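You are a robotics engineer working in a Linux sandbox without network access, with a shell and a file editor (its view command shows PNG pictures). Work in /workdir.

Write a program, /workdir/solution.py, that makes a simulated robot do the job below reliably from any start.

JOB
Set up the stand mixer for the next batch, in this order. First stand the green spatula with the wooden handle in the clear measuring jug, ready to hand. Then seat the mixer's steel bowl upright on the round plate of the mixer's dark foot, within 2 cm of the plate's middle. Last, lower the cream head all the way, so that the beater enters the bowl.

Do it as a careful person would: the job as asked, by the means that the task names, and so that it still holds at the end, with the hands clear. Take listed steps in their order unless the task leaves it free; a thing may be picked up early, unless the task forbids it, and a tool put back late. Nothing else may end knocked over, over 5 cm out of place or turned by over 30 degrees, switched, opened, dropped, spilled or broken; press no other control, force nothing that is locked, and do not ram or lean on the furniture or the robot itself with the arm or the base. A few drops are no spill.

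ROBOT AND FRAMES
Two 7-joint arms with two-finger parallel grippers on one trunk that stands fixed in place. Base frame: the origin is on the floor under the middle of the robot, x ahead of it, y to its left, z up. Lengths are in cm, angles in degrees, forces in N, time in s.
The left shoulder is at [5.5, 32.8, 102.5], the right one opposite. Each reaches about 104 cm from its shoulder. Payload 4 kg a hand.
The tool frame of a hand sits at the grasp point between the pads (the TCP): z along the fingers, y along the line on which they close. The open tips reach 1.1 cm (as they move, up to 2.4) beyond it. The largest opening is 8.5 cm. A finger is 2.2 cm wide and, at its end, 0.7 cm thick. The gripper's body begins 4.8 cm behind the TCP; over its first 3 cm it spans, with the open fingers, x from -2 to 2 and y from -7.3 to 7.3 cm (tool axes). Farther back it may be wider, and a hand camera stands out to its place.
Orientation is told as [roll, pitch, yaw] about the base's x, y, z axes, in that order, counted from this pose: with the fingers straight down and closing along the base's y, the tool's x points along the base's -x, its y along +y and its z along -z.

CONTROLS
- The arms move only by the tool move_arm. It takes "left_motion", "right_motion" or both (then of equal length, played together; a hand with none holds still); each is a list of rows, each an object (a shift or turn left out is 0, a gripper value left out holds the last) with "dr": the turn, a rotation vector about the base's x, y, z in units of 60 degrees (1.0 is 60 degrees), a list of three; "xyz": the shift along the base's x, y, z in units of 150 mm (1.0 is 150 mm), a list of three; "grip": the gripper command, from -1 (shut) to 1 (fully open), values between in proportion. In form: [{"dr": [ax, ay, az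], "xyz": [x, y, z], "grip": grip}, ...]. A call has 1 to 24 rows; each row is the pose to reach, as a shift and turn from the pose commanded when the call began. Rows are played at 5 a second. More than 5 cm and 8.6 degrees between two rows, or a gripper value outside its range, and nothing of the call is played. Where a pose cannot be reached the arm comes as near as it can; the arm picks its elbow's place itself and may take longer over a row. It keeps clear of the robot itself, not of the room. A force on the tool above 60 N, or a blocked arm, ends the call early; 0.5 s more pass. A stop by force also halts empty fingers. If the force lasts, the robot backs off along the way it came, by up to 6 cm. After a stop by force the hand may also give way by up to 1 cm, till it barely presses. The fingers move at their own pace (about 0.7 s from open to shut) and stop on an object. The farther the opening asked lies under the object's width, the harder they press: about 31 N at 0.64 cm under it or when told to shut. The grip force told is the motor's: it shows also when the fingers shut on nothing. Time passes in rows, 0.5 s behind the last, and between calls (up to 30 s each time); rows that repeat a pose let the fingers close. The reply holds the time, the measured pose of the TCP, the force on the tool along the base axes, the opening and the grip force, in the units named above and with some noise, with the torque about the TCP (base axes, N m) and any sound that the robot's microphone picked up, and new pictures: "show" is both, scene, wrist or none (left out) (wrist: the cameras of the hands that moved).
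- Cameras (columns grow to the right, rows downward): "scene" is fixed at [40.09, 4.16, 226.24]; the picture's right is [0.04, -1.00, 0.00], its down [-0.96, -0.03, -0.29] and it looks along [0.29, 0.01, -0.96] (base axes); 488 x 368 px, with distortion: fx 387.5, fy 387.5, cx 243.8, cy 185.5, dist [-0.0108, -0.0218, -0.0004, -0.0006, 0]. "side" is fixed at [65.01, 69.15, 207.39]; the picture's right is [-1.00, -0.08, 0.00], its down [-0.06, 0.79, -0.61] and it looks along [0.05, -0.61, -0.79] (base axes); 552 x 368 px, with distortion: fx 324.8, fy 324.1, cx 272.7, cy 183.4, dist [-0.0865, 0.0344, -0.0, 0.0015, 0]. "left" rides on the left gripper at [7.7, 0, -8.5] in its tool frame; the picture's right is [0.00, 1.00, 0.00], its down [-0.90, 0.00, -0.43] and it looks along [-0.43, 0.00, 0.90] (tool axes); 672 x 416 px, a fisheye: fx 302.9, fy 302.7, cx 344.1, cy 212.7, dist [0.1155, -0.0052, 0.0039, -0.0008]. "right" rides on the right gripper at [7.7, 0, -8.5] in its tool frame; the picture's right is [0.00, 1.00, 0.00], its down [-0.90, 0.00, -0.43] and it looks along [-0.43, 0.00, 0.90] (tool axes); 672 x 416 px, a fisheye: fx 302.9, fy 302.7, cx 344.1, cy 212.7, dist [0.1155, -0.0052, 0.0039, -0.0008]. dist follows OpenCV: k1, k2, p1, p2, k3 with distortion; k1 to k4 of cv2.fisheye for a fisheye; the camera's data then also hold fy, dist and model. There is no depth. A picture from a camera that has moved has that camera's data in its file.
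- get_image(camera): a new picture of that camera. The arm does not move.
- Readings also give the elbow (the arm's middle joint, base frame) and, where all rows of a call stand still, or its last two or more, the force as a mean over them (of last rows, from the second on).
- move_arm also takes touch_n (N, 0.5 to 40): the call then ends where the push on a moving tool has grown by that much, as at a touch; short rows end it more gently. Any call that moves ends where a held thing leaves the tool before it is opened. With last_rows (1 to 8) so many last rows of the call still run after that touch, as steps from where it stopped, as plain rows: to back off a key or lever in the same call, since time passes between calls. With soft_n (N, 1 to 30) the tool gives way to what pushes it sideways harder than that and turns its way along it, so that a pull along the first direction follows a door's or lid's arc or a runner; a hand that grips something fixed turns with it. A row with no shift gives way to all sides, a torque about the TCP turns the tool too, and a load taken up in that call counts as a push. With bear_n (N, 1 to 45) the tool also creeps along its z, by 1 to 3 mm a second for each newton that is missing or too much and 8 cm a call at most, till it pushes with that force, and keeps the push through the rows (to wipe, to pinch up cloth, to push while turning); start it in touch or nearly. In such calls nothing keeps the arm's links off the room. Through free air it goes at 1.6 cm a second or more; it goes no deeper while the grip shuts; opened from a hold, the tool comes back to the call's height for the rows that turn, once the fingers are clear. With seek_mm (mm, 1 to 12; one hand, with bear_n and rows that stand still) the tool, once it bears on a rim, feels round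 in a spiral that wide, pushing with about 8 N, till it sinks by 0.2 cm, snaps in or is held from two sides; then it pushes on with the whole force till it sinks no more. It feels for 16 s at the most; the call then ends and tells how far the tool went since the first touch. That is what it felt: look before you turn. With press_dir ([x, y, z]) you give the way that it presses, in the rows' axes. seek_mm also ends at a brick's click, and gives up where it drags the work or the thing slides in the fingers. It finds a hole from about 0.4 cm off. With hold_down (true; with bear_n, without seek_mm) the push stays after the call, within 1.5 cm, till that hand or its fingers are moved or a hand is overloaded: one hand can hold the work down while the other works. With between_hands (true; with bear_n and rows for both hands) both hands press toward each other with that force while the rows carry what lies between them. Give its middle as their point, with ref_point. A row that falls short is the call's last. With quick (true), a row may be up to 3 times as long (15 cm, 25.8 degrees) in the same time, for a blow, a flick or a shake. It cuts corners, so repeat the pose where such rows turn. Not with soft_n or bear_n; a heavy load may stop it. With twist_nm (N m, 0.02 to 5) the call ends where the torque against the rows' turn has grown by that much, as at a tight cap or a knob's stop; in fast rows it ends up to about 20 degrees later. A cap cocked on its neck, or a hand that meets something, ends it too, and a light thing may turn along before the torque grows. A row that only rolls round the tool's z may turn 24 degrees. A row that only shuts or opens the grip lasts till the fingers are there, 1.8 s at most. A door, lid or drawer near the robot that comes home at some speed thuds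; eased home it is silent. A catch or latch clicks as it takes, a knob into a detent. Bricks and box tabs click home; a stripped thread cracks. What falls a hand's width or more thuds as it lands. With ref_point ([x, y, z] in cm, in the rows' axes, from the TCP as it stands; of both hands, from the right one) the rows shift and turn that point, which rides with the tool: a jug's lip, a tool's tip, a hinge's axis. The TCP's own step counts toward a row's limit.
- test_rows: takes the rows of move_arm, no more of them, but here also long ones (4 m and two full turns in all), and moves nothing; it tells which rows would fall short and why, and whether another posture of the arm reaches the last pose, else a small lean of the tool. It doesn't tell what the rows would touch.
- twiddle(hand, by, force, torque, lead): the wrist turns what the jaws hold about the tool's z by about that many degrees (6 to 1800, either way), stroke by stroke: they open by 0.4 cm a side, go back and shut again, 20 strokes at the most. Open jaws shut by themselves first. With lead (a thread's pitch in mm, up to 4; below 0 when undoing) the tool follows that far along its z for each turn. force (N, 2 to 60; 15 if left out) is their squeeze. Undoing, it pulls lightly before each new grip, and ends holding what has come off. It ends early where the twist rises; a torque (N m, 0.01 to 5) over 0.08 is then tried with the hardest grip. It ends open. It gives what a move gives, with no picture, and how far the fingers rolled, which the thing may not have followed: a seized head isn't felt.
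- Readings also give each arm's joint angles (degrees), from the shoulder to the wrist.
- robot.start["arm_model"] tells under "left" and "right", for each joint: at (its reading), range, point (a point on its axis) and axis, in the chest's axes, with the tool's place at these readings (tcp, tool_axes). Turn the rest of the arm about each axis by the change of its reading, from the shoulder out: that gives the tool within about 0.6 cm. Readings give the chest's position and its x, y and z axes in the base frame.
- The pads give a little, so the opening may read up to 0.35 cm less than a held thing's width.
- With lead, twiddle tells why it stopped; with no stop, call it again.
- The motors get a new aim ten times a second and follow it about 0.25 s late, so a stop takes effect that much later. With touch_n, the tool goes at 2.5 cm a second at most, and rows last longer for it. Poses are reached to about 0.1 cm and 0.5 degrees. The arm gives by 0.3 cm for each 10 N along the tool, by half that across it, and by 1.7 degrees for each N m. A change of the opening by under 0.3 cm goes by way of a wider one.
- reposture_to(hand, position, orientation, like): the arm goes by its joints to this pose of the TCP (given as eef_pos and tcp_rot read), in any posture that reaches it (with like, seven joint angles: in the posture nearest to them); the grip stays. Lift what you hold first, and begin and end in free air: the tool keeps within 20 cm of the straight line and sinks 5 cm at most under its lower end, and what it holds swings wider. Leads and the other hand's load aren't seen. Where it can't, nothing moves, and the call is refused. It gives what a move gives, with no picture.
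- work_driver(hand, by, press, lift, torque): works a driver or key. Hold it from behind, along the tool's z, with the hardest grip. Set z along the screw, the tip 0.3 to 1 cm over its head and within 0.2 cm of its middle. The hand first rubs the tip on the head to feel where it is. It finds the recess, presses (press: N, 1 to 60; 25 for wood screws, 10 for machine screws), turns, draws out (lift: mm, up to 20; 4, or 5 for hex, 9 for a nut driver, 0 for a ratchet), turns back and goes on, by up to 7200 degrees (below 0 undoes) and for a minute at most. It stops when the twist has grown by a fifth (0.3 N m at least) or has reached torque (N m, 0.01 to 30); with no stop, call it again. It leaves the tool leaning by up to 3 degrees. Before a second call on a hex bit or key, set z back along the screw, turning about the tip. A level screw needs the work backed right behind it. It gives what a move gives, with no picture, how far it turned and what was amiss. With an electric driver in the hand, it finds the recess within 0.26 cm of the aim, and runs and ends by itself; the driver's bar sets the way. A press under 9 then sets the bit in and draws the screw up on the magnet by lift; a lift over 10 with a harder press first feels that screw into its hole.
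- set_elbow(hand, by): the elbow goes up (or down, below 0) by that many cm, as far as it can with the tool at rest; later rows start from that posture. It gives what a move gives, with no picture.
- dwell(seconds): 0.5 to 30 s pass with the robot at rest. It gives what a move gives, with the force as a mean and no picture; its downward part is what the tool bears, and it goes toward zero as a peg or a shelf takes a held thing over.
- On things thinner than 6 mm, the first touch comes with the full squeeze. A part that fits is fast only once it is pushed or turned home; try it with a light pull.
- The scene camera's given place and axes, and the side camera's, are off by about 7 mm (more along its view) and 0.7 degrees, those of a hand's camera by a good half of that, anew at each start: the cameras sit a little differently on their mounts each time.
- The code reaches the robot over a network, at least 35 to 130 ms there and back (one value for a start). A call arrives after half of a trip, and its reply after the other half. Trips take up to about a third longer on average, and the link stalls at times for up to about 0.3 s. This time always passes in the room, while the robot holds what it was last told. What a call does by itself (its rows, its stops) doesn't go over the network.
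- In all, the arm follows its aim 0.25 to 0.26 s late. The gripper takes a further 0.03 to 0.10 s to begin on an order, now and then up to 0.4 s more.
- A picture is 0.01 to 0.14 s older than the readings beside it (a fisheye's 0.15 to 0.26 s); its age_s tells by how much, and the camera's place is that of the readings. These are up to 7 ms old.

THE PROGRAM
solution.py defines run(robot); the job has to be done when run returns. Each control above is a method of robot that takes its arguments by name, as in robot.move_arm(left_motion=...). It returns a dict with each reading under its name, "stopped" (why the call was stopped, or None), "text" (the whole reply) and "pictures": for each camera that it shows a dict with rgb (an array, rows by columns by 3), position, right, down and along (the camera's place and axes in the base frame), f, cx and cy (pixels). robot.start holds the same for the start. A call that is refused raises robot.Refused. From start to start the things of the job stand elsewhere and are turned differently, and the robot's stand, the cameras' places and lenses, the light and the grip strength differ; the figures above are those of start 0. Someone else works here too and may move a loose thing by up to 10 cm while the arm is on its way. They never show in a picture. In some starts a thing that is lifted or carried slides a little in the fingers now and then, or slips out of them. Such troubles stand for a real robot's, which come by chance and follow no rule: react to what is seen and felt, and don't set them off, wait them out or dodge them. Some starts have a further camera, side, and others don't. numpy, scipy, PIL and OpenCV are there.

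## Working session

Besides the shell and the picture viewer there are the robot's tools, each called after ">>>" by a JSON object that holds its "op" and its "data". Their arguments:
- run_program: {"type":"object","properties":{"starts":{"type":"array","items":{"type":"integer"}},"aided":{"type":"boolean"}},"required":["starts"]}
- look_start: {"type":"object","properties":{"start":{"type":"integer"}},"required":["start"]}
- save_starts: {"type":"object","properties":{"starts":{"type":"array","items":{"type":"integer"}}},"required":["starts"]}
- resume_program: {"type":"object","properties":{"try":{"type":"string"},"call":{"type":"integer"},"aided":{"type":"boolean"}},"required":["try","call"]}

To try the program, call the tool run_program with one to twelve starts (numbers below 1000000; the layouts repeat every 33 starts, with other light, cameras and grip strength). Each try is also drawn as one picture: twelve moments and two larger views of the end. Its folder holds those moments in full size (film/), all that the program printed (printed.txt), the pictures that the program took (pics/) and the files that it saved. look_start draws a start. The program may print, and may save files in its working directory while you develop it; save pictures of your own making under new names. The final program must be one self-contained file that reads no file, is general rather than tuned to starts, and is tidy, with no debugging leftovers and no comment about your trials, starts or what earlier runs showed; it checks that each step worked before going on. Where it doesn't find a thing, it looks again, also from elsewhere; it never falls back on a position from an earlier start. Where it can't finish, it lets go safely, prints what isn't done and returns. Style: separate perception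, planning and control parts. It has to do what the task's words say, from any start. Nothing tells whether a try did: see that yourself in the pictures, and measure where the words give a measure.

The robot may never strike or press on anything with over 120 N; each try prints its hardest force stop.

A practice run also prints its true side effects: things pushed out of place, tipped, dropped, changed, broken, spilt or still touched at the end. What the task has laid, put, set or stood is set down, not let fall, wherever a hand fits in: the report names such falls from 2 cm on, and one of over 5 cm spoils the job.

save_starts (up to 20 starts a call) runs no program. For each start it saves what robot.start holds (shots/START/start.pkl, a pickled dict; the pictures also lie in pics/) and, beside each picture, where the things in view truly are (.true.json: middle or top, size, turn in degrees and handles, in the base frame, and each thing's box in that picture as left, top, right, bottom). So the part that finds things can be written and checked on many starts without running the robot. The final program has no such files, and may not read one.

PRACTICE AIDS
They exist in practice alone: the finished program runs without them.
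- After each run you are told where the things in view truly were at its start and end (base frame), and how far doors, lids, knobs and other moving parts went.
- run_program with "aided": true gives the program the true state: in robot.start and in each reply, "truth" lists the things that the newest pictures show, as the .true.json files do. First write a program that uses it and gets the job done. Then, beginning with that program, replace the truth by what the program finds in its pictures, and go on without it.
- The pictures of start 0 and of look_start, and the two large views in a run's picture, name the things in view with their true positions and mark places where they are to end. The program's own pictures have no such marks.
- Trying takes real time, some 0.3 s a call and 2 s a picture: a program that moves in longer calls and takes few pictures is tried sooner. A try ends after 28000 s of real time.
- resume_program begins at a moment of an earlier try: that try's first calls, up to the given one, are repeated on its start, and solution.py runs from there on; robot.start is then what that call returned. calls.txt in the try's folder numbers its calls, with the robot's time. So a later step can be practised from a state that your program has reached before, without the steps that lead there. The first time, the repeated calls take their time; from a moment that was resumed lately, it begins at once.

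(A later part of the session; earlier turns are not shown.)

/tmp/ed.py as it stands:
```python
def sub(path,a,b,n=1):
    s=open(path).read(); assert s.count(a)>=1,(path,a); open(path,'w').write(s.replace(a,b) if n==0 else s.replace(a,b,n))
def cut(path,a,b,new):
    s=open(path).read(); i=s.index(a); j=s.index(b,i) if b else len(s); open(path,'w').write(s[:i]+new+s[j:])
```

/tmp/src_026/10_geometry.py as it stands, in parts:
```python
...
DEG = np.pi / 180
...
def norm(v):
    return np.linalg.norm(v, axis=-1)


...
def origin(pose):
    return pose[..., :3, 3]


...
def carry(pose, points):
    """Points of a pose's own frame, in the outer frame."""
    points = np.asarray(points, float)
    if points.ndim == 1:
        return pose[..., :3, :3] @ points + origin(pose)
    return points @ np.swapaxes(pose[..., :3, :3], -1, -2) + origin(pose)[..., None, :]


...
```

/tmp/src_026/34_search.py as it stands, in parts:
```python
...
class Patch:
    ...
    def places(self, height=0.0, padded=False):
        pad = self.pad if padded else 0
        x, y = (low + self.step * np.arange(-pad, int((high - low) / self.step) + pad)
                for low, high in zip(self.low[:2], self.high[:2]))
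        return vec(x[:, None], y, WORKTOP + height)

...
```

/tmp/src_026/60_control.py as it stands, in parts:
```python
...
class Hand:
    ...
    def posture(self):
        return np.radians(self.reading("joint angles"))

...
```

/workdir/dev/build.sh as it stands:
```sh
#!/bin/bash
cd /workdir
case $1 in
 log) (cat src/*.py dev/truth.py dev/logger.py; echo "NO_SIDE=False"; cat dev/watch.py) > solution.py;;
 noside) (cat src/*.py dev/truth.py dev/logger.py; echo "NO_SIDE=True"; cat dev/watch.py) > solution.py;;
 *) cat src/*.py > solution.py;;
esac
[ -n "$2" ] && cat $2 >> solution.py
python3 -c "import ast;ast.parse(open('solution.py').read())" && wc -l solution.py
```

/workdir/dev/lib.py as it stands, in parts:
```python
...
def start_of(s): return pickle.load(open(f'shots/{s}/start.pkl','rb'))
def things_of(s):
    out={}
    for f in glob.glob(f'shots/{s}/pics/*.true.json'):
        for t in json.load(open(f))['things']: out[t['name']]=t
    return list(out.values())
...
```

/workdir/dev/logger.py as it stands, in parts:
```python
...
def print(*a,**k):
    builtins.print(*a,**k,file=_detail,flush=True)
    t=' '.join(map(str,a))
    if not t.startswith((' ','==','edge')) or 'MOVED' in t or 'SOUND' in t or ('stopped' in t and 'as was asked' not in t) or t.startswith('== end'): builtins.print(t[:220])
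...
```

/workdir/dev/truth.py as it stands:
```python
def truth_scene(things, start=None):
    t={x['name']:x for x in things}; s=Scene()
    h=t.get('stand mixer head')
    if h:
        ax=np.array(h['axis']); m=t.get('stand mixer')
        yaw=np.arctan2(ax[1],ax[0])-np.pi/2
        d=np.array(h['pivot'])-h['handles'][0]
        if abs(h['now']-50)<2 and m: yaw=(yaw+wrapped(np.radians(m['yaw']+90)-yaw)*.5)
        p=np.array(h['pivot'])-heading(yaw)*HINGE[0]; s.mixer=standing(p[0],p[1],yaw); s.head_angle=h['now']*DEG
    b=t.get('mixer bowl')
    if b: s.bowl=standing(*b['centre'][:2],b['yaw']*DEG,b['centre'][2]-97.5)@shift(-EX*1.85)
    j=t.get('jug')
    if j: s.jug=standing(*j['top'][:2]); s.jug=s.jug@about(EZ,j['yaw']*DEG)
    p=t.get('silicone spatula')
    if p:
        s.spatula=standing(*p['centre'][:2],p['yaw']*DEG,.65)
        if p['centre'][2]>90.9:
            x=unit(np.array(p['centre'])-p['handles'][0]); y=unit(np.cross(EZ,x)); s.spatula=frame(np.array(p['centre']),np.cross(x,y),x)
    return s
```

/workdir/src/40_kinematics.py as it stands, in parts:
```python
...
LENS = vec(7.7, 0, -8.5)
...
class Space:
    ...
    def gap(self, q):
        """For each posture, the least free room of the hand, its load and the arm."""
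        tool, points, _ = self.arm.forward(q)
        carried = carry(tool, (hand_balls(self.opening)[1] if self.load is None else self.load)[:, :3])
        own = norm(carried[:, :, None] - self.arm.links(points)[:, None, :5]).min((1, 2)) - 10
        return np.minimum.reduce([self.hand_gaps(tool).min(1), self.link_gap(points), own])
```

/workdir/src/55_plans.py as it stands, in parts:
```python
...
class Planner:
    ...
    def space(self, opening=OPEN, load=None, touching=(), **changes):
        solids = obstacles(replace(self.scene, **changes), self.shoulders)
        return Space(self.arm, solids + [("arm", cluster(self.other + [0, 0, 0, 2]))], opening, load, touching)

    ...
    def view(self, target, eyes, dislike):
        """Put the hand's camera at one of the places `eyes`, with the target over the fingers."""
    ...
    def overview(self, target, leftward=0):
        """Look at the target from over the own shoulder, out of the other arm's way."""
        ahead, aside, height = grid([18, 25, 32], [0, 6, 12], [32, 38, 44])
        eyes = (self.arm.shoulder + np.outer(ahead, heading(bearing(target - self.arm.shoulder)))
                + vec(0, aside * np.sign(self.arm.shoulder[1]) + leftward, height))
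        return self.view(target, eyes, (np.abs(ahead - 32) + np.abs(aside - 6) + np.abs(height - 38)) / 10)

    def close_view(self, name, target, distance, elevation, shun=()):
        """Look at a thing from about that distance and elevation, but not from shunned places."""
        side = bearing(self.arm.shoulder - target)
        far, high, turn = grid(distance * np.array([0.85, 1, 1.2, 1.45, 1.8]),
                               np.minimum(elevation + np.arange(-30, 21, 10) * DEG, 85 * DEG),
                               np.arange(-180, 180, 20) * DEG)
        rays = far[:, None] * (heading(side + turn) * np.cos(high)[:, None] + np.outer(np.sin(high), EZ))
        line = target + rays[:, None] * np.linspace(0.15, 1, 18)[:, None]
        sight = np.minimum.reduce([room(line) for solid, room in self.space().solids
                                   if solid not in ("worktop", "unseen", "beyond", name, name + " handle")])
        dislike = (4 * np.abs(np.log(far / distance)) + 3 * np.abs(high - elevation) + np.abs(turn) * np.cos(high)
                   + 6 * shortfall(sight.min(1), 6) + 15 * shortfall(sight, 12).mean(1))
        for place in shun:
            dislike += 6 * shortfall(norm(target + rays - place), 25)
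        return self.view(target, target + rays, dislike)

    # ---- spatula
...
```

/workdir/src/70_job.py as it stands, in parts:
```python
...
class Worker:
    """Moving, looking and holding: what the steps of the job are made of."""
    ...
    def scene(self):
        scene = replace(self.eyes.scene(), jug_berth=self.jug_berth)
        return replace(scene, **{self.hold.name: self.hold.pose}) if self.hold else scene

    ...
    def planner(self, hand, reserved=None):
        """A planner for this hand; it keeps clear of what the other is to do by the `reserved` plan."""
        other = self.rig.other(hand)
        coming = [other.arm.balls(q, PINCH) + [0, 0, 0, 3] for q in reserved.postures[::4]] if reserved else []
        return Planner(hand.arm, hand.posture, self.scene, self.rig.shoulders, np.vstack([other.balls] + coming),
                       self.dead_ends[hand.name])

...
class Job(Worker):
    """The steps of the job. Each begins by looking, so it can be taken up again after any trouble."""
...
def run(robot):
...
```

```bash
cd /workdir; python3 - <<'E'
exec(open('/tmp/ed.py').read())
sub('src/55_plans.py','''        return self.view(target, target + rays, dislike)
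''','''        return self.view(target, target + rays, dislike) or self.overview(target)
''')
sub('src/55_plans.py','''"""Look at a thing from about that distance and elevation, but not from shunned places."""''','''"""Look at a thing from about that distance and elevation if there is room, but not from shunned places."""''')
E
cat > dev/w4.py <<'E'
__name__='x'
exec(open('/workdir/dev/sim.py').read())
_peer=Worker.peer
def peer(self,hand,name,target,distance,elevation,reserved=None):
    r=_peer(self,hand,name,target,distance,elevation,reserved)
    d=carry(hand.tool,LENS)-target
    if reserved: print('# view d %.0f el %.0f gap %.1f'%(norm(d),np.arcsin(d[2]/norm(d))/DEG,self.planner(hand).space().gap(hand.posture[None])[0]),origin(self.scene.jug)[:2].round(),end=' ')
    return r
Worker.peer=peer
Job.seat_bowl=Job.lower_head=lambda s:None
mode=sys.argv[1]
for seed in map(int,sys.argv[2:]):
    s=seed%100; robot=R(); robot.start=start_of(s); W.sc=truth_scene(things_of(s)); W.sc.edge,W.sc.bag=room(s)
    W.rng=np.random.default_rng(seed); W.hold=None; W.steps=W.hops=0; W.sag=None
    W.slip=W.rng.choice(['spatula','spatula','bowl']) if 's' in mode else None; W.mover=W.rng.choice(['spatula','jug','bowl']) if 'm' in mode else None
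    W.hang='h' in mode; t=time.time(); print('# seed',seed,W.slip,W.mover,end=' '); run(robot); print('#  hops',W.hops,'%.0fs'%(time.time()-t))
E
export OMP_NUM_THREADS=1; (python3 dev/w4.py sm $(seq 100 2 122) > /tmp/a.txt & python3 dev/w4.py sm $(seq 101 2 122) > /tmp/b.txt; wait); cat /tmp/a.txt /tmp/b.txt | cut -c1-200
```

```text
# seed 100 bowl bowl # view d 76 el 35 gap 3.5 [ 80. -26.] #  hops 36 8s
# seed 102 spatula spatula # view d 76 el 35 gap 5.1 [ 86. -24.] Trouble: slipped.
# view d 76 el 35 gap 5.1 [ 86. -24.] #  hops 53 8s
# seed 104 bowl bowl # view d 42 el 35 gap 5.8 [ 72. -32.] #  hops 29 6s
# seed 106 spatula bowl # view d 76 el 35 gap 15.2 [100. -27.] Trouble: slipped.
# back spatula straight 0.2 Trouble: the spatula can't be stood in the jug with this grip.
# view d 76 el 35 gap 15.2 [100. -27.] #  hops 53 7s
# seed 108 spatula bowl # view d 76 el 45 gap 8.1 [ 95. -28.] Trouble: slipped.
# view d 76 el 35 gap 9.0 [ 95. -28.] #  hops 66 7s
# seed 110 spatula bowl # view d 109 el 24 gap 3.9 [ 41. -88.] Trouble: slipped.
# view d 109 el 24 gap 3.9 [ 41. -88.] #  hops 25 12s
# seed 112 spatula spatula # view d 76 el 35 gap 6.2 [ 72. -34.] Trouble: slipped.
# view d 61 el 45 gap 6.9 [ 72. -34.] #  hops 58 9s
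# seed 114 spatula bowl Trouble: slipped.
# view d 76 el 35 gap 13.4 [ 61. -29.] #  hops 37 7s
# seed 116 spatula spatula # view d 61 el 35 gap 4.3 [ 72. -38.] Trouble: slipped.
# view d 76 el 35 gap 12.5 [ 72. -38.] #  hops 48 11s
# seed 118 spatula bowl # view d 61 el 35 gap 5.8 [ 94. -26.] Trouble: slipped.
# view d 76 el 35 gap 10.8 [ 94. -26.] #  hops 71 11s
# seed 120 spatula bowl # view d 61 el 35 gap 11.2 [ 88. -31.] Trouble: slipped.
# view d 61 el 35 gap 11.2 [ 88. -31.] #  hops 39 9s
# seed 122 bowl bowl # view d 76 el 45 gap 10.6 [ 70. -34.] #  hops 32 5s
# seed 101 spatula bowl # view d 61 el 35 gap 11.1 [ 81. -22.] Trouble: slipped.
# back spatula straight 0.1 Trouble: the spatula can't be stood in the jug with this grip.
# view d 42 el 35 gap 8.2 [ 81. -22.] #  hops 56 11s
# seed 103 spatula spatula # view d 61 el 45 gap 4.9 [ 77. -31.] Trouble: slipped.
# view d 76 el 35 gap 6.8 [ 77. -31.] #  hops 50 10s
# seed 105 spatula jug # view d 76 el 35 gap 12.8 [ 93. -32.] Trouble: slipped.
# view d 76 el 35 gap 12.8 [ 93. -31.] #  hops 60 8s
# seed 107 spatula jug Trouble: slipped.
# view d 50 el 35 gap 8.2 [ 51. -30.] #  hops 46 7s
# seed 109 spatula jug # view d 76 el 35 gap 10.6 [ 85. -39.] Trouble: slipped.
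# view d 76 el 35 gap 10.6 [ 85. -39.] #  hops 46 8s
# seed 111 spatula spatula # view d 76 el 35 gap 13.3 [ 88. -32.] Trouble: slipped.
# back spatula straight 0.1 Trouble: the spatula can't be stood in the jug with this grip.
# view d 76 el 35 gap 13.3 [ 88. -32.] #  hops 66 14s
# seed 113 spatula spatula # back spatula straight 0.1 Trouble: slipped.
# view d 42 el 35 gap 5.8 [ 79. -24.] #  hops 46 7s
# seed 115 spatula bowl Trouble: slipped.
# view d 76 el 35 gap 9.2 [ 90. -35.] #  hops 44 7s
# seed 117 spatula bowl Trouble: slipped.
# view d 50 el 35 gap 3.5 [ 87. -30.] #  hops 44 8s
# seed 119 spatula bowl # view d 76 el 35 gap 9.9 [ 83. -31.] Trouble: slipped.
# view d 76 el 35 gap 9.9 [ 83. -31.] #  hops 48 8s
# seed 121 spatula jug # view d 61 el 35 gap 12.4 [ 85. -19.] Trouble: slipped.
# view d 42 el 35 gap 8.5 [ 85. -19.] #  hops 55 8s
```

```bash
cd /workdir; dev/build.sh log; cat dev/res.py | head -40; cat dev/summ.py | head -30
```

```text
2418 solution.py
exec(open('/workdir/dev/logs.py').read())
RES=pickle.load(open('/tmp/res.pkl','rb'))
def plot(n,k,f,scale,size,centre,minscale=5):
    im=np.zeros(size[::-1]+(3,),np.float32)
    for name,nn,i,part,pts,off,w,sc,nrm,sup in RES:
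        if nn!=n: continue
        h=np.isin(part,k)&(w>.4)&(sc>minscale)
        for ch,p in((2,pts[h]),(1,pts[h]+off[h,None]*nrm[h])):
            xy=f(p,nrm[h]); px=np.round((xy-centre)*[scale,-scale]+np.array(size)/2).astype(int); ok=((px>=0)&(px<size)).all(1); np.add.at(im[:,:,ch],(px[ok,1],px[ok,0]),1)
    return np.clip(im**.5*130,0,255).astype(np.uint8)
hp=inv(head_pose(np.eye(4),HEAD_RAISED))
ims=[plot('mixer',[0,2],lambda p,n:p[:,:2],16,(640,440),[6.4,0],3),
 plot('mixer',[3,4,5],lambda p,n:carry(hp,p)[:,[0,2]],16,(640,440),[-14,5],3),
 plot('bowl',[0,1,2],lambda p,n:np.c_[norm(p[:,:2]),p[:,2]],26,(640,440),[6,7.5],3),
 plot('spatula',[0,1],lambda p,n:p[:,:2],22,(640,440),[0,0],7)]
cv2.imwrite('dev/t.png',tiles(ims,2))
import json,pickle,glob,cv2,numpy as np
for s in range(23):
    t=json.load(open(f'shots/{s}/pics/000_scene.true.json'))
    d=pickle.load(open(f'shots/{s}/start.pkl','rb'))
    print(s, list(d['pictures']), d['left_eef_pos'], d['right_eef_pos'], d['chest position'], np.round(d['pictures']['scene']['position'],1), d['pictures']['scene']['f'], d['pictures']['scene']['rgb'].shape)
    for th in t['things']:
        print('    ',{k:v for k,v in th.items() if k not in('box','moves','tilt')})
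```

>>> {"op": "run_program", "data": {"starts": [67,69,72,76,111,80,84,85,86,87,88,115], "aided": true}}

```text
start 67: the program ran to its end; ended at 247 s after 175 calls; force stops 0; side effects: none; picture: runs/027_start67/film.png
truly, at the start (base frame, cm): silicone spatula middle [52.0, -15.5, 90.6], turned 92.0 degrees; jug top [80.7, -21.7, 90.4], turned 3.0 degrees; mixer bowl middle [66.5, 27.0, 97.5], turned 0.0 degrees; stand mixer middle [79.7, 0.0, 101.2], turned -90.0 degrees; stand mixer head middle [89.3, 0.0, 126.2], turned to 50.0 degrees (shut 0.0, open 50.0); dial middle [64.7, 61.0, 94.8], turned to 0.0 degrees (shut 0.0, open 355.0); kitchen timer middle [64.7, 61.0, 91.7], turned -90.0 degrees
truly, at the end (base frame, cm): silicone spatula middle [84.8, -23.2, 102.7], turned 158.0 degrees; jug top [80.7, -21.7, 90.4], turned 3.0 degrees; mixer bowl middle [73.5, 0.5, 101.6], turned 40.0 degrees; stand mixer middle [79.7, 0.0, 101.2], turned -90.0 degrees; stand mixer head middle [80.8, 0.0, 118.6], turned to -0.0 degrees (shut 0.0, open 50.0)
truly, parts that move: stand mixer head turns from 0 (shut) to 50 (open) degrees: 50 at the start, -0 to 50 on the way, -0 at the end; dial turns from 0 (shut) to 355 (open) degrees: 0 at the start, 0 to 0 on the way, 0 at the end; stand mixer beater turns from 0 (shut) to 180 (open) degrees: 0 at the start, -8.6 to 0 on the way, -8.6 at the end; stand mixer speed dial turns from 0 (shut) to 120 (open) degrees: 0 at the start, 0 to 0 on the way, 0 at the end; right dry goods cupboard sliding door slides from 0 (shut) to 440 (open) mm: 0 at the start, 0 to 0 on the way, 0 at the end
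Trouble: the left hand touched something on its way.
Done: the spatula stands in the jug, the bowl is on the plate and the head is down.
== end call 175 t=247 cpu=58 pictures 94

start 69: the program ran to its end; ended at 260 s after 183 calls; force stops 0; side effects: none; picture: runs/027_start69/film.png
truly, at the start (base frame, cm): silicone spatula middle [48.7, -13.8, 90.6], turned -65.0 degrees; jug top [76.8, -30.8, 90.4], turned 149.0 degrees; mixer bowl middle [81.3, 30.7, 97.5], turned 0.0 degrees; stand mixer middle [82.2, 2.9, 101.2], turned -85.0 degrees; stand mixer head middle [91.8, 3.8, 126.2], turned to 49.9 degrees (shut 0.0, open 50.0); measuring jug middle [75.6, -30.0, 97.2], turned 149.0 degrees; dial middle [64.7, 61.0, 94.8], turned to 0.0 degrees (shut 0.0, open 355.0); kitchen timer middle [64.7, 61.0, 91.7], turned -90.0 degrees
truly, at the end (base frame, cm): silicone spatula middle [79.4, -27.4, 102.8], turned -128.0 degrees; jug top [76.5, -30.8, 90.4], turned 148.0 degrees; mixer bowl middle [75.8, 1.7, 101.6], turned -45.0 degrees; stand mixer middle [82.2, 2.9, 101.2], turned -85.0 degrees; stand mixer head middle [83.3, 3.0, 118.6], turned to -0.0 degrees (shut 0.0, open 50.0)
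truly, parts that move: stand mixer head turns from 0 (shut) to 50 (open) degrees: 49.9 at the start, -0 to 50 on the way, -0 at the end; dial turns from 0 (shut) to 355 (open) degrees: 0 at the start, 0 to 0 on the way, 0 at the end; stand mixer beater turns from 0 (shut) to 180 (open) degrees: 0 at the start, 0 to 0 on the way, 0 at the end; stand mixer speed dial turns from 0 (shut) to 120 (open) degrees: 0 at the start, 0 to 0 on the way, 0 at the end; right dry goods cupboard sliding door slides from 0 (shut) to 440 (open) mm: 0 at the start, 0 to 0 on the way, 0 at the end
Done: the spatula stands in the jug, the bowl is on the plate and the head is down.
== end call 183 t=259 cpu=57 pictures 99

start 72: the program ran to its end; ended at 250 s after 178 calls; force stops 0; side effects: none; picture: runs/027_start72/film.png
truly, at the start (base frame, cm): silicone spatula middle [63.2, -26.3, 90.6], turned -178.0 degrees; jug top [99.5, -27.3, 90.4], turned 150.0 degrees; mixer bowl middle [76.2, 24.8, 97.5], turned 0.0 degrees; stand mixer middle [84.7, 0.0, 101.2], turned -90.0 degrees; stand mixer head middle [94.3, 0.0, 126.2], turned to 50.0 degrees (shut 0.0, open 50.0)
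truly, at the end (base frame, cm): silicone spatula middle [103.9, -28.2, 102.6], turned 169.0 degrees; jug top [99.4, -27.4, 90.4], turned 150.0 degrees; mixer bowl middle [78.4, -0.7, 101.6], turned -52.0 degrees; stand mixer middle [84.7, 0.0, 101.2], turned -90.0 degrees; stand mixer head middle [85.8, 0.0, 118.6], turned to -0.0 degrees (shut 0.0, open 50.0)
truly, parts that move: stand mixer head turns from 0 (shut) to 50 (open) degrees: 50 at the start, -0 to 50 on the way, -0 at the end; dial turns from 0 (shut) to 355 (open) degrees: 0 at the start, 0 to 0 on the way, 0 at the end; stand mixer beater turns from 0 (shut) to 180 (open) degrees: 0 at the start, 0 to 0 on the way, 0 at the end; stand mixer speed dial turns from 0 (shut) to 120 (open) degrees: 0 at the start, 0 to 0 on the way, 0 at the end; right dry goods cupboard sliding door slides from 0 (shut) to 440 (open) mm: 0 at the start, 0 to 0 on the way, 0 at the end
Done: the spatula stands in the jug, the bowl is on the plate and the head is down.
== end call 178 t=250 cpu=50 pictures 91

start 76: the program ran to its end; ended at 292 s after 201 calls; force stops 0; side effects: none; picture: runs/027_start76/film.png
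truly, at the start (base frame, cm): silicone spatula middle [15.2, -59.3, 90.6], turned -130.0 degrees; jug top [41.2, -88.2, 90.4], turned 36.0 degrees; mixer bowl middle [62.5, -22.9, 97.5], turned -45.0 degrees; stand mixer middle [66.4, -64.3, 101.2], turned -53.0 degrees; stand mixer head middle [74.0, -58.4, 126.2], turned to 49.9 degrees (shut 0.0, open 50.0); measuring jug middle [42.4, -87.3, 97.2], turned 36.0 degrees; paper bread bag middle [23.1, -103.7, 104.5]; stand mixer beater middle [60.5, -68.8, 122.4], turned to 0.0 degrees (shut 0.0, open 180.0)
truly, at the end (base frame, cm): silicone spatula middle [41.5, -92.7, 102.8], turned 90.0 degrees; jug top [41.2, -88.2, 90.4], turned 36.0 degrees; mixer bowl middle [61.4, -69.2, 101.6], turned -48.0 degrees; stand mixer middle [66.4, -64.3, 101.2], turned -53.0 degrees; stand mixer head middle [67.2, -63.6, 118.6], turned to -0.0 degrees (shut 0.0, open 50.0); stand mixer beater middle [60.8, -68.5, 103.1], turned to 0.0 degrees (shut 0.0, open 180.0); stand mixer speed dial middle [77.6, -64.9, 118.8], turned to 0.0 degrees (shut 0.0, open 120.0)
truly, parts that move: stand mixer head turns from 0 (shut) to 50 (open) degrees: 49.9 at the start, -0 to 49.9 on the way, -0 at the end; stand mixer beater turns from 0 (shut) to 180 (open) degrees: 0 at the start, 0 to 0 on the way, 0 at the end; right dry goods cupboard sliding door slides from 0 (shut) to 440 (open) mm: 0 at the start, 0 to 0 on the way, 0 at the end; dial turns from 0 (shut) to 355 (open) degrees: 0 at the start, 0 to 0 on the way, 0 at the end; stand mixer speed dial turns from 0 (shut) to 120 (open) degrees: 0 at the start, 0 to 0 on the way, 0 at the end
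Trouble: the spatula is no longer where it was.
Done: the spatula stands in the jug, the bowl is on the plate and the head is down.
== end call 201 t=291 cpu=71 pictures 110

start 111: the program ran to its end; ended at 265 s after 188 calls; force stops 0; side effects: none; picture: runs/027_start111/film.png
truly, at the start (base frame, cm): silicone spatula middle [58.6, -8.1, 90.6], turned -75.0 degrees; jug top [71.6, -34.3, 90.4], turned -143.0 degrees; mixer bowl middle [65.6, 30.1, 97.5], turned 0.0 degrees; stand mixer middle [83.0, -1.6, 101.2], turned -5.0 degrees; stand mixer head middle [83.8, 8.0, 126.2], turned to 49.9 degrees (shut 0.0, open 50.0); measuring jug middle [70.4, -35.2, 97.2], turned -143.0 degrees
truly, at the end (base frame, cm): silicone spatula middle [74.2, -37.7, 102.7], turned 123.0 degrees; jug top [71.5, -34.2, 90.4], turned -143.0 degrees; mixer bowl middle [83.3, -8.3, 101.6], turned 4.0 degrees; stand mixer middle [83.0, -1.6, 101.2], turned -5.0 degrees; stand mixer head middle [83.1, -0.5, 118.6], turned to -0.0 degrees (shut 0.0, open 50.0)
truly, parts that move: stand mixer head turns from 0 (shut) to 50 (open) degrees: 49.9 at the start, -0 to 49.9 on the way, -0 at the end; stand mixer beater turns from 0 (shut) to 180 (open) degrees: 0 at the start, 0 to 0 on the way, 0 at the end; stand mixer speed dial turns from 0 (shut) to 120 (open) degrees: 0 at the start, 0 to 0 on the way, 0 at the end; right dry goods cupboard sliding door slides from 0 (shut) to 440 (open) mm: 0 at the start, 0 to 0 on the way, 0 at the end; dial turns from 0 (shut) to 355 (open) degrees: 0 at the start, 0 to 0 on the way, 0 at the end
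Done: the spatula stands in the jug, the bowl is on the plate and the head is down.
== end call 188 t=265 cpu=64 pictures 103

start 80: the program ran to its end; ended at 493 s after 327 calls; force stops 0; side effects: none; picture: runs/027_start80/film.png
truly, at the start (base frame, cm): silicone spatula middle [57.8, -1.0, 90.6], turned 95.0 degrees; jug top [61.4, -29.1, 90.4], turned -97.0 degrees; mixer bowl middle [88.3, 33.7, 97.5], turned 0.0 degrees; stand mixer middle [84.7, 5.0, 101.2], turned -90.0 degrees; stand mixer head middle [94.3, 5.0, 126.2], turned to 50.0 degrees (shut 0.0, open 50.0); measuring jug middle [61.2, -30.6, 97.2], turned -97.0 degrees
truly, at the end (base frame, cm): silicone spatula middle [65.2, -31.1, 102.8], turned 150.0 degrees; jug top [61.3, -29.0, 90.4], turned -97.0 degrees; mixer bowl middle [78.5, 4.6, 101.6], turned -46.0 degrees; stand mixer middle [84.7, 5.0, 101.2], turned -90.0 degrees; stand mixer head middle [85.8, 5.0, 118.6], turned to -0.0 degrees (shut 0.0, open 50.0); measuring jug middle [61.1, -30.5, 97.2], turned -97.0 degrees
truly, parts that move: stand mixer head turns from 0 (shut) to 50 (open) degrees: 50 at the start, -0 to 50 on the way, -0 at the end; stand mixer beater turns from 0 (shut) to 180 (open) degrees: 0 at the start, 0 to 0 on the way, 0 at the end; right dry goods cupboard sliding door slides from 0 (shut) to 440 (open) mm: 0 at the start, 0 to 0 on the way, 0 at the end; stand mixer speed dial turns from 0 (shut) to 120 (open) degrees: 0 at the start, 0 to 0 on the way, 0 at the end; dial turns from 0 (shut) to 355 (open) degrees: 0 at the start, 0 to 0 on the way, 0 at the end
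Trouble: the spatula can't be stood in the jug with this grip.
Trouble: the spatula isn't in the fingers.
   [96] move_arm stopped: stopped in row 2 (right hand): the held thing left the tool; the commanded pose is now the measured one
Trouble: the right arm stopped: stopped in row 2 (right hand): the held thing left the tool; the commanded pose is now the measured one.
   [180] move_arm stopped: stopped in row 20 (left hand): the held thing left the tool; the commanded pose is now the measured one
Trouble: the left arm stopped: stopped in row 20 (left hand): the held thing left the tool; the commanded pose is now the measured one.
   [203] move_arm stopped: stopped in row 2 (left hand): the held thing left the tool; the commanded pose is now the measured one
Trouble: the left arm stopped: stopped in row 2 (left hand): the held thing left the tool; the commanded pose is now the measured one.
Trouble: the bowl had tipped and was stood up again.
Done: the spatula stands in the jug, the bowl is on the plate and the head is down.
== end call 327 t=492 cpu=109 pictures 143

start 84: the program ran to its end; ended at 362 s after 249 calls; force stops 0; side effects: none; picture: runs/027_start84/film.png
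truly, at the start (base frame, cm): silicone spatula middle [56.9, -9.7, 90.6], turned 87.0 degrees; jug top [94.5, -25.7, 90.4], turned -26.0 degrees; mixer bowl middle [67.6, 26.6, 97.5], turned 0.0 degrees; stand mixer middle [84.7, 0.0, 101.2], turned -90.0 degrees; stand mixer head middle [94.3, 0.0, 126.2], turned to 50.0 degrees (shut 0.0, open 50.0)
truly, at the end (base frame, cm): silicone spatula middle [98.9, -26.0, 102.9], turned 177.0 degrees; jug top [94.3, -25.8, 90.4], turned -26.0 degrees; mixer bowl middle [78.9, -1.2, 101.6], turned -59.0 degrees; stand mixer middle [84.7, 0.0, 101.2], turned -90.0 degrees; stand mixer head middle [85.8, 0.0, 118.6], turned to -0.0 degrees (shut 0.0, open 50.0)
truly, parts that move: stand mixer head turns from 0 (shut) to 50 (open) degrees: 50 at the start, 0 to 50 on the way, -0 at the end; stand mixer beater turns from 0 (shut) to 180 (open) degrees: 0 at the start, 0 to 0 on the way, 0 at the end; stand mixer speed dial turns from 0 (shut) to 120 (open) degrees: 0 at the start, 0 to 0 on the way, 0 at the end; right dry goods cupboard sliding door slides from 0 (shut) to 440 (open) mm: 0 at the start, 0 to 0 on the way, 0 at the end; dial turns from 0 (shut) to 355 (open) degrees: 0 at the start, 0 to 0 on the way, 0 at the end
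Trouble: the spatula is no longer where it was.
   [80] move_arm stopped: stopped in row 12 (right hand): the held thing left the tool; the commanded pose is now the measured one
Trouble: the right arm stopped: stopped in row 12 (right hand): the held thing left the tool; the commanded pose is now the measured one.
Done: the spatula stands in the jug, the bowl is on the plate and the head is down.
== end call 249 t=362 cpu=74 pictures 118

start 85: the program ran to its end; ended at 451 s after 313 calls; force stops 0; side effects: paper bag was pushed out of place; picture: runs/027_start85/film.png
truly, at the start (base frame, cm): silicone spatula middle [68.9, -32.7, 90.6], turned 94.0 degrees; jug top [83.4, -31.0, 90.4], turned -12.0 degrees; mixer bowl middle [70.9, 26.4, 97.5], turned 0.0 degrees; stand mixer middle [84.7, 0.0, 101.2], turned -90.0 degrees; stand mixer head middle [94.3, 0.0, 126.2], turned to 50.0 degrees (shut 0.0, open 50.0)
truly, at the end (base frame, cm): silicone spatula middle [86.7, -42.0, 90.6], turned 145.0 degrees; jug top [83.8, -30.4, 90.4], turned -16.0 degrees; mixer bowl middle [70.9, 26.4, 97.5], turned 0.0 degrees; stand mixer middle [84.7, 0.0, 101.2], turned -90.0 degrees; stand mixer head middle [94.3, 0.0, 126.2], turned to 50.0 degrees (shut 0.0, open 50.0); stand mixer beater middle [77.3, 0.0, 122.4], turned to 0.0 degrees (shut 0.0, open 180.0)
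truly, parts that move: stand mixer head turns from 0 (shut) to 50 (open) degrees: 50 at the start, 50 to 50 on the way, 50 at the end; dial turns from 0 (shut) to 355 (open) degrees: 0 at the start, 0 to 0 on the way, 0 at the end; stand mixer beater turns from 0 (shut) to 180 (open) degrees: 0 at the start, 0 to 0 on the way, 0 at the end; stand mixer speed dial turns from 0 (shut) to 120 (open) degrees: 0 at the start, 0 to 0 on the way, 0 at the end; top grey unit drawer slides from 0 (shut) to 475 (open) mm: 0 at the start, 0 to 0 on the way, 0 at the end; second grey unit drawer slides from 0 (shut) to 475 (open) mm: 0 at the start, 0 to 0 on the way, 0 at the end
   [54] move_arm stopped: stopped in row 24 (right hand): the held thing left the tool; the commanded pose is now the measured one
Trouble: the right arm stopped: stopped in row 24 (right hand): the held thing left the tool; the commanded pose is now the measured one.
Trouble: neither hand can get at the spatula.
Trouble: the spatula isn't in the fingers.
   [107] move_arm stopped: stopped in row 1 (right hand): the held thing left the tool; the commanded pose is now the measured one
Trouble: the spatula isn't in the fingers.
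Trouble: neither hand can get at the spatula.
Trouble: the spatula isn't in the fingers.
Trouble: the spatula isn't in the fingers.
Trouble: the spatula isn't in the fingers.
Trouble: the fingers met something on their way to the spatula.
Trouble: the fingers met something on their way to the spatula.
Trouble: the spatula isn't in the fingers.
Trouble: the spatula isn't in the fingers.
Trouble: neither hand can get at the spatula.
solution.py:1166: RuntimeWarning: invalid value encountered in divide
  t = np.clip(((r - r0) * dr + (z - z0) * dz) / (dr * dr + dz * dz), 0, 1)
Trouble: neither hand can get at the spatula.
Trouble: neither hand can get at the spatula.
Trouble: neither hand can get at the spatula.
Trouble: neither hand can get at the spatula.
Trouble: neither hand can get at the spatula.
Trouble: neither hand can get at the spatula.
Trouble: neither hand can get at the spatula.
Trouble: neither hand can get at the spatula.
Trouble: neither hand can get at the spatula.
Trouble: neither hand can get at the spatula.
Trouble: neither hand can get at the spatula.
Trouble: neither hand can get at the spatula.
Not done: stand the spatula in the jug; seat the bowl on the plate; lower the head
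== end call 313 t=402 cpu=125 pictures 146

start 86: the program ran to its end; ended at 387 s after 268 calls; force stops 0; side effects: none; picture: runs/027_start86/film.png
truly, at the start (base frame, cm): silicone spatula middle [56.3, -40.8, 90.6], turned -110.0 degrees; jug top [87.9, -31.3, 90.4], turned -168.0 degrees; mixer bowl middle [58.4, 23.2, 97.5], turned 0.0 degrees; stand mixer middle [86.5, 6.8, 101.2], turned -173.0 degrees; stand mixer head middle [87.6, -2.7, 126.2], turned to 49.9 degrees (shut 0.0, open 50.0); dial middle [64.7, 56.0, 94.8], turned to 0.0 degrees (shut 0.0, open 355.0); kitchen timer middle [64.7, 56.0, 91.7], turned -90.0 degrees
truly, at the end (base frame, cm): silicone spatula middle [91.6, -29.1, 102.8], turned -149.0 degrees; jug top [87.6, -31.6, 90.4], turned -169.0 degrees; mixer bowl middle [86.6, 14.0, 101.6], turned 25.0 degrees; stand mixer middle [86.5, 6.8, 101.2], turned -173.0 degrees; stand mixer head middle [86.6, 5.7, 118.6], turned to -0.0 degrees (shut 0.0, open 50.0)
truly, parts that move: stand mixer head turns from 0 (shut) to 50 (open) degrees: 49.9 at the start, -0 to 50 on the way, -0 at the end; dial turns from 0 (shut) to 355 (open) degrees: 0 at the start, 0 to 0 on the way, 0 at the end; stand mixer speed dial turns from 0 (shut) to 120 (open) degrees: 0 at the start, 0 to 0 on the way, 0 at the end; right dry goods cupboard sliding door slides from 0 (shut) to 440 (open) mm: 0 at the start, 0 to 0 on the way, 0 at the end; stand mixer beater turns from 0 (shut) to 180 (open) degrees: 0 at the start, 0 to 0 on the way, 0 at the end
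   [43] move_arm stopped: stopped in row 2 (right hand): the held thing left the tool; the commanded pose is now the measured one
Trouble: the right arm stopped: stopped in row 2 (right hand): the held thing left the tool; the commanded pose is now the measured one.
Trouble: the bowl has slid in the fingers.
Trouble: the bowl had tipped and was stood up again.
Done: the spatula stands in the jug, the bowl is on the plate and the head is down.
== end call 268 t=386 cpu=89 pictures 132

start 87: the program ran to its end; ended at 246 s after 181 calls; force stops 0; side effects: none; picture: runs/027_start87/film.png
truly, at the start (base frame, cm): silicone spatula middle [61.0, -15.0, 90.6], turned -99.0 degrees; jug top [91.3, -22.0, 90.4], turned -12.0 degrees; mixer bowl middle [65.6, 41.2, 97.5], turned 0.0 degrees; stand mixer middle [84.7, 0.0, 101.2], turned -90.0 degrees; stand mixer head middle [94.3, 0.0, 126.2], turned to 50.0 degrees (shut 0.0, open 50.0)
truly, at the end (base frame, cm): silicone spatula middle [94.5, -19.1, 102.9], turned -138.0 degrees; jug top [91.1, -22.0, 90.4], turned -12.0 degrees; mixer bowl middle [78.1, -1.0, 101.6], turned -72.0 degrees; stand mixer middle [84.7, 0.0, 101.2], turned -90.0 degrees; stand mixer head middle [85.8, 0.0, 118.6], turned to -0.0 degrees (shut 0.0, open 50.0)
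truly, parts that move: stand mixer head turns from 0 (shut) to 50 (open) degrees: 50 at the start, -0 to 50 on the way, -0 at the end; stand mixer beater turns from 0 (shut) to 180 (open) degrees: 0 at the start, 0 to 0 on the way, 0 at the end; stand mixer speed dial turns from 0 (shut) to 120 (open) degrees: 0 at the start, 0 to 0 on the way, 0 at the end; right dry goods cupboard sliding door slides from 0 (shut) to 440 (open) mm: 0 at the start, 0 to 0 on the way, 0 at the end; dial turns from 0 (shut) to 355 (open) degrees: 0 at the start, 0 to 0 on the way, 0 at the end
Done: the spatula stands in the jug, the bowl is on the plate and the head is down.
== end call 181 t=246 cpu=53 pictures 100

start 88: the program ran to its end; ended at 266 s after 178 calls; force stops 0; side effects: none; picture: runs/027_start88/film.png
truly, at the start (base frame, cm): silicone spatula middle [48.7, -20.5, 90.6], turned -96.0 degrees; jug top [70.3, -34.2, 90.4], turned 25.0 degrees; mixer bowl middle [70.2, 24.0, 97.5], turned 0.0 degrees; stand mixer middle [76.3, -1.1, 101.2], turned -91.0 degrees; stand mixer head middle [85.8, -1.3, 126.2], turned to 49.5 degrees (shut 0.0, open 50.0); measuring jug middle [71.6, -33.6, 97.2], turned 25.0 degrees; dial middle [59.7, 61.0, 94.8], turned to 0.0 degrees (shut 0.0, open 355.0); kitchen timer middle [59.7, 61.0, 91.7], turned -90.0 degrees
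truly, at the end (base frame, cm): silicone spatula middle [72.8, -30.7, 102.7], turned -128.0 degrees; jug top [70.2, -34.3, 90.4], turned 25.0 degrees; mixer bowl middle [69.6, -1.8, 101.6], turned -67.0 degrees; stand mixer middle [76.3, -1.1, 101.2], turned -91.0 degrees; stand mixer head middle [77.4, -1.2, 118.6], turned to -0.0 degrees (shut 0.0, open 50.0)
truly, parts that move: stand mixer head turns from 0 (shut) to 50 (open) degrees: 49.5 at the start, -0 to 49.6 on the way, -0 at the end; dial turns from 0 (shut) to 355 (open) degrees: 0 at the start, 0 to 0 on the way, 0 at the end; stand mixer beater turns from 0 (shut) to 180 (open) degrees: 0 at the start, 0 to 0 on the way, 0 at the end; stand mixer speed dial turns from 0 (shut) to 120 (open) degrees: 0 at the start, 0 to 0 on the way, 0 at the end; right dry goods cupboard sliding door slides from 0 (shut) to 440 (open) mm: 0 at the start, 0 to 0 on the way, 0 at the end
Done: the spatula stands in the jug, the bowl is on the plate and the head is down.
== end call 178 t=266 cpu=53 pictures 91

start 115: the program ran to its end; ended at 316 s after 216 calls; force stops 0; side effects: none; picture: runs/027_start115/film.png
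truly, at the start (base frame, cm): silicone spatula middle [52.8, -15.9, 90.6], turned 82.0 degrees; jug top [72.4, -38.0, 90.4], turned -97.0 degrees; mixer bowl middle [75.3, 25.4, 97.5], turned 0.0 degrees; stand mixer middle [79.7, -5.0, 101.2], turned -90.0 degrees; stand mixer head middle [89.3, -5.0, 126.2], turned to 50.0 degrees (shut 0.0, open 50.0); measuring jug middle [72.2, -39.5, 97.2], turned -97.0 degrees; dial middle [64.7, 56.0, 94.8], turned to 0.0 degrees (shut 0.0, open 355.0); kitchen timer middle [64.7, 56.0, 91.7], turned -90.0 degrees
truly, at the end (base frame, cm): silicone spatula middle [74.9, -41.6, 102.8], turned 122.0 degrees; jug top [72.3, -37.9, 90.4], turned -96.0 degrees; mixer bowl middle [73.4, -5.8, 101.6], turned -47.0 degrees; stand mixer middle [79.7, -5.0, 101.2], turned -90.0 degrees; stand mixer head middle [80.8, -5.0, 118.6], turned to -0.0 degrees (shut 0.0, open 50.0)
truly, parts that move: stand mixer head turns from 0 (shut) to 50 (open) degrees: 50 at the start, -0 to 50 on the way, -0 at the end; dial turns from 0 (shut) to 355 (open) degrees: 0 at the start, 0 to 0 on the way, 0 at the end; stand mixer beater turns from 0 (shut) to 180 (open) degrees: 0 at the start, 0 to 0 on the way, 0 at the end; right dry goods cupboard sliding door slides from 0 (shut) to 440 (open) mm: 0 at the start, 0 to 0 on the way, 0 at the end; stand mixer speed dial turns from 0 (shut) to 120 (open) degrees: 0 at the start, 0 to 0 on the way, 0 at the end
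   [54] move_arm stopped: stopped in row 8 (right hand): the held thing left the tool; the commanded pose is now the measured one
Trouble: the right arm stopped: stopped in row 8 (right hand): the held thing left the tool; the commanded pose is now the measured one.
Done: the spatula stands in the jug, the bowl is on the plate and the head is down.
== end call 216 t=315 cpu=69 pictures 107
```

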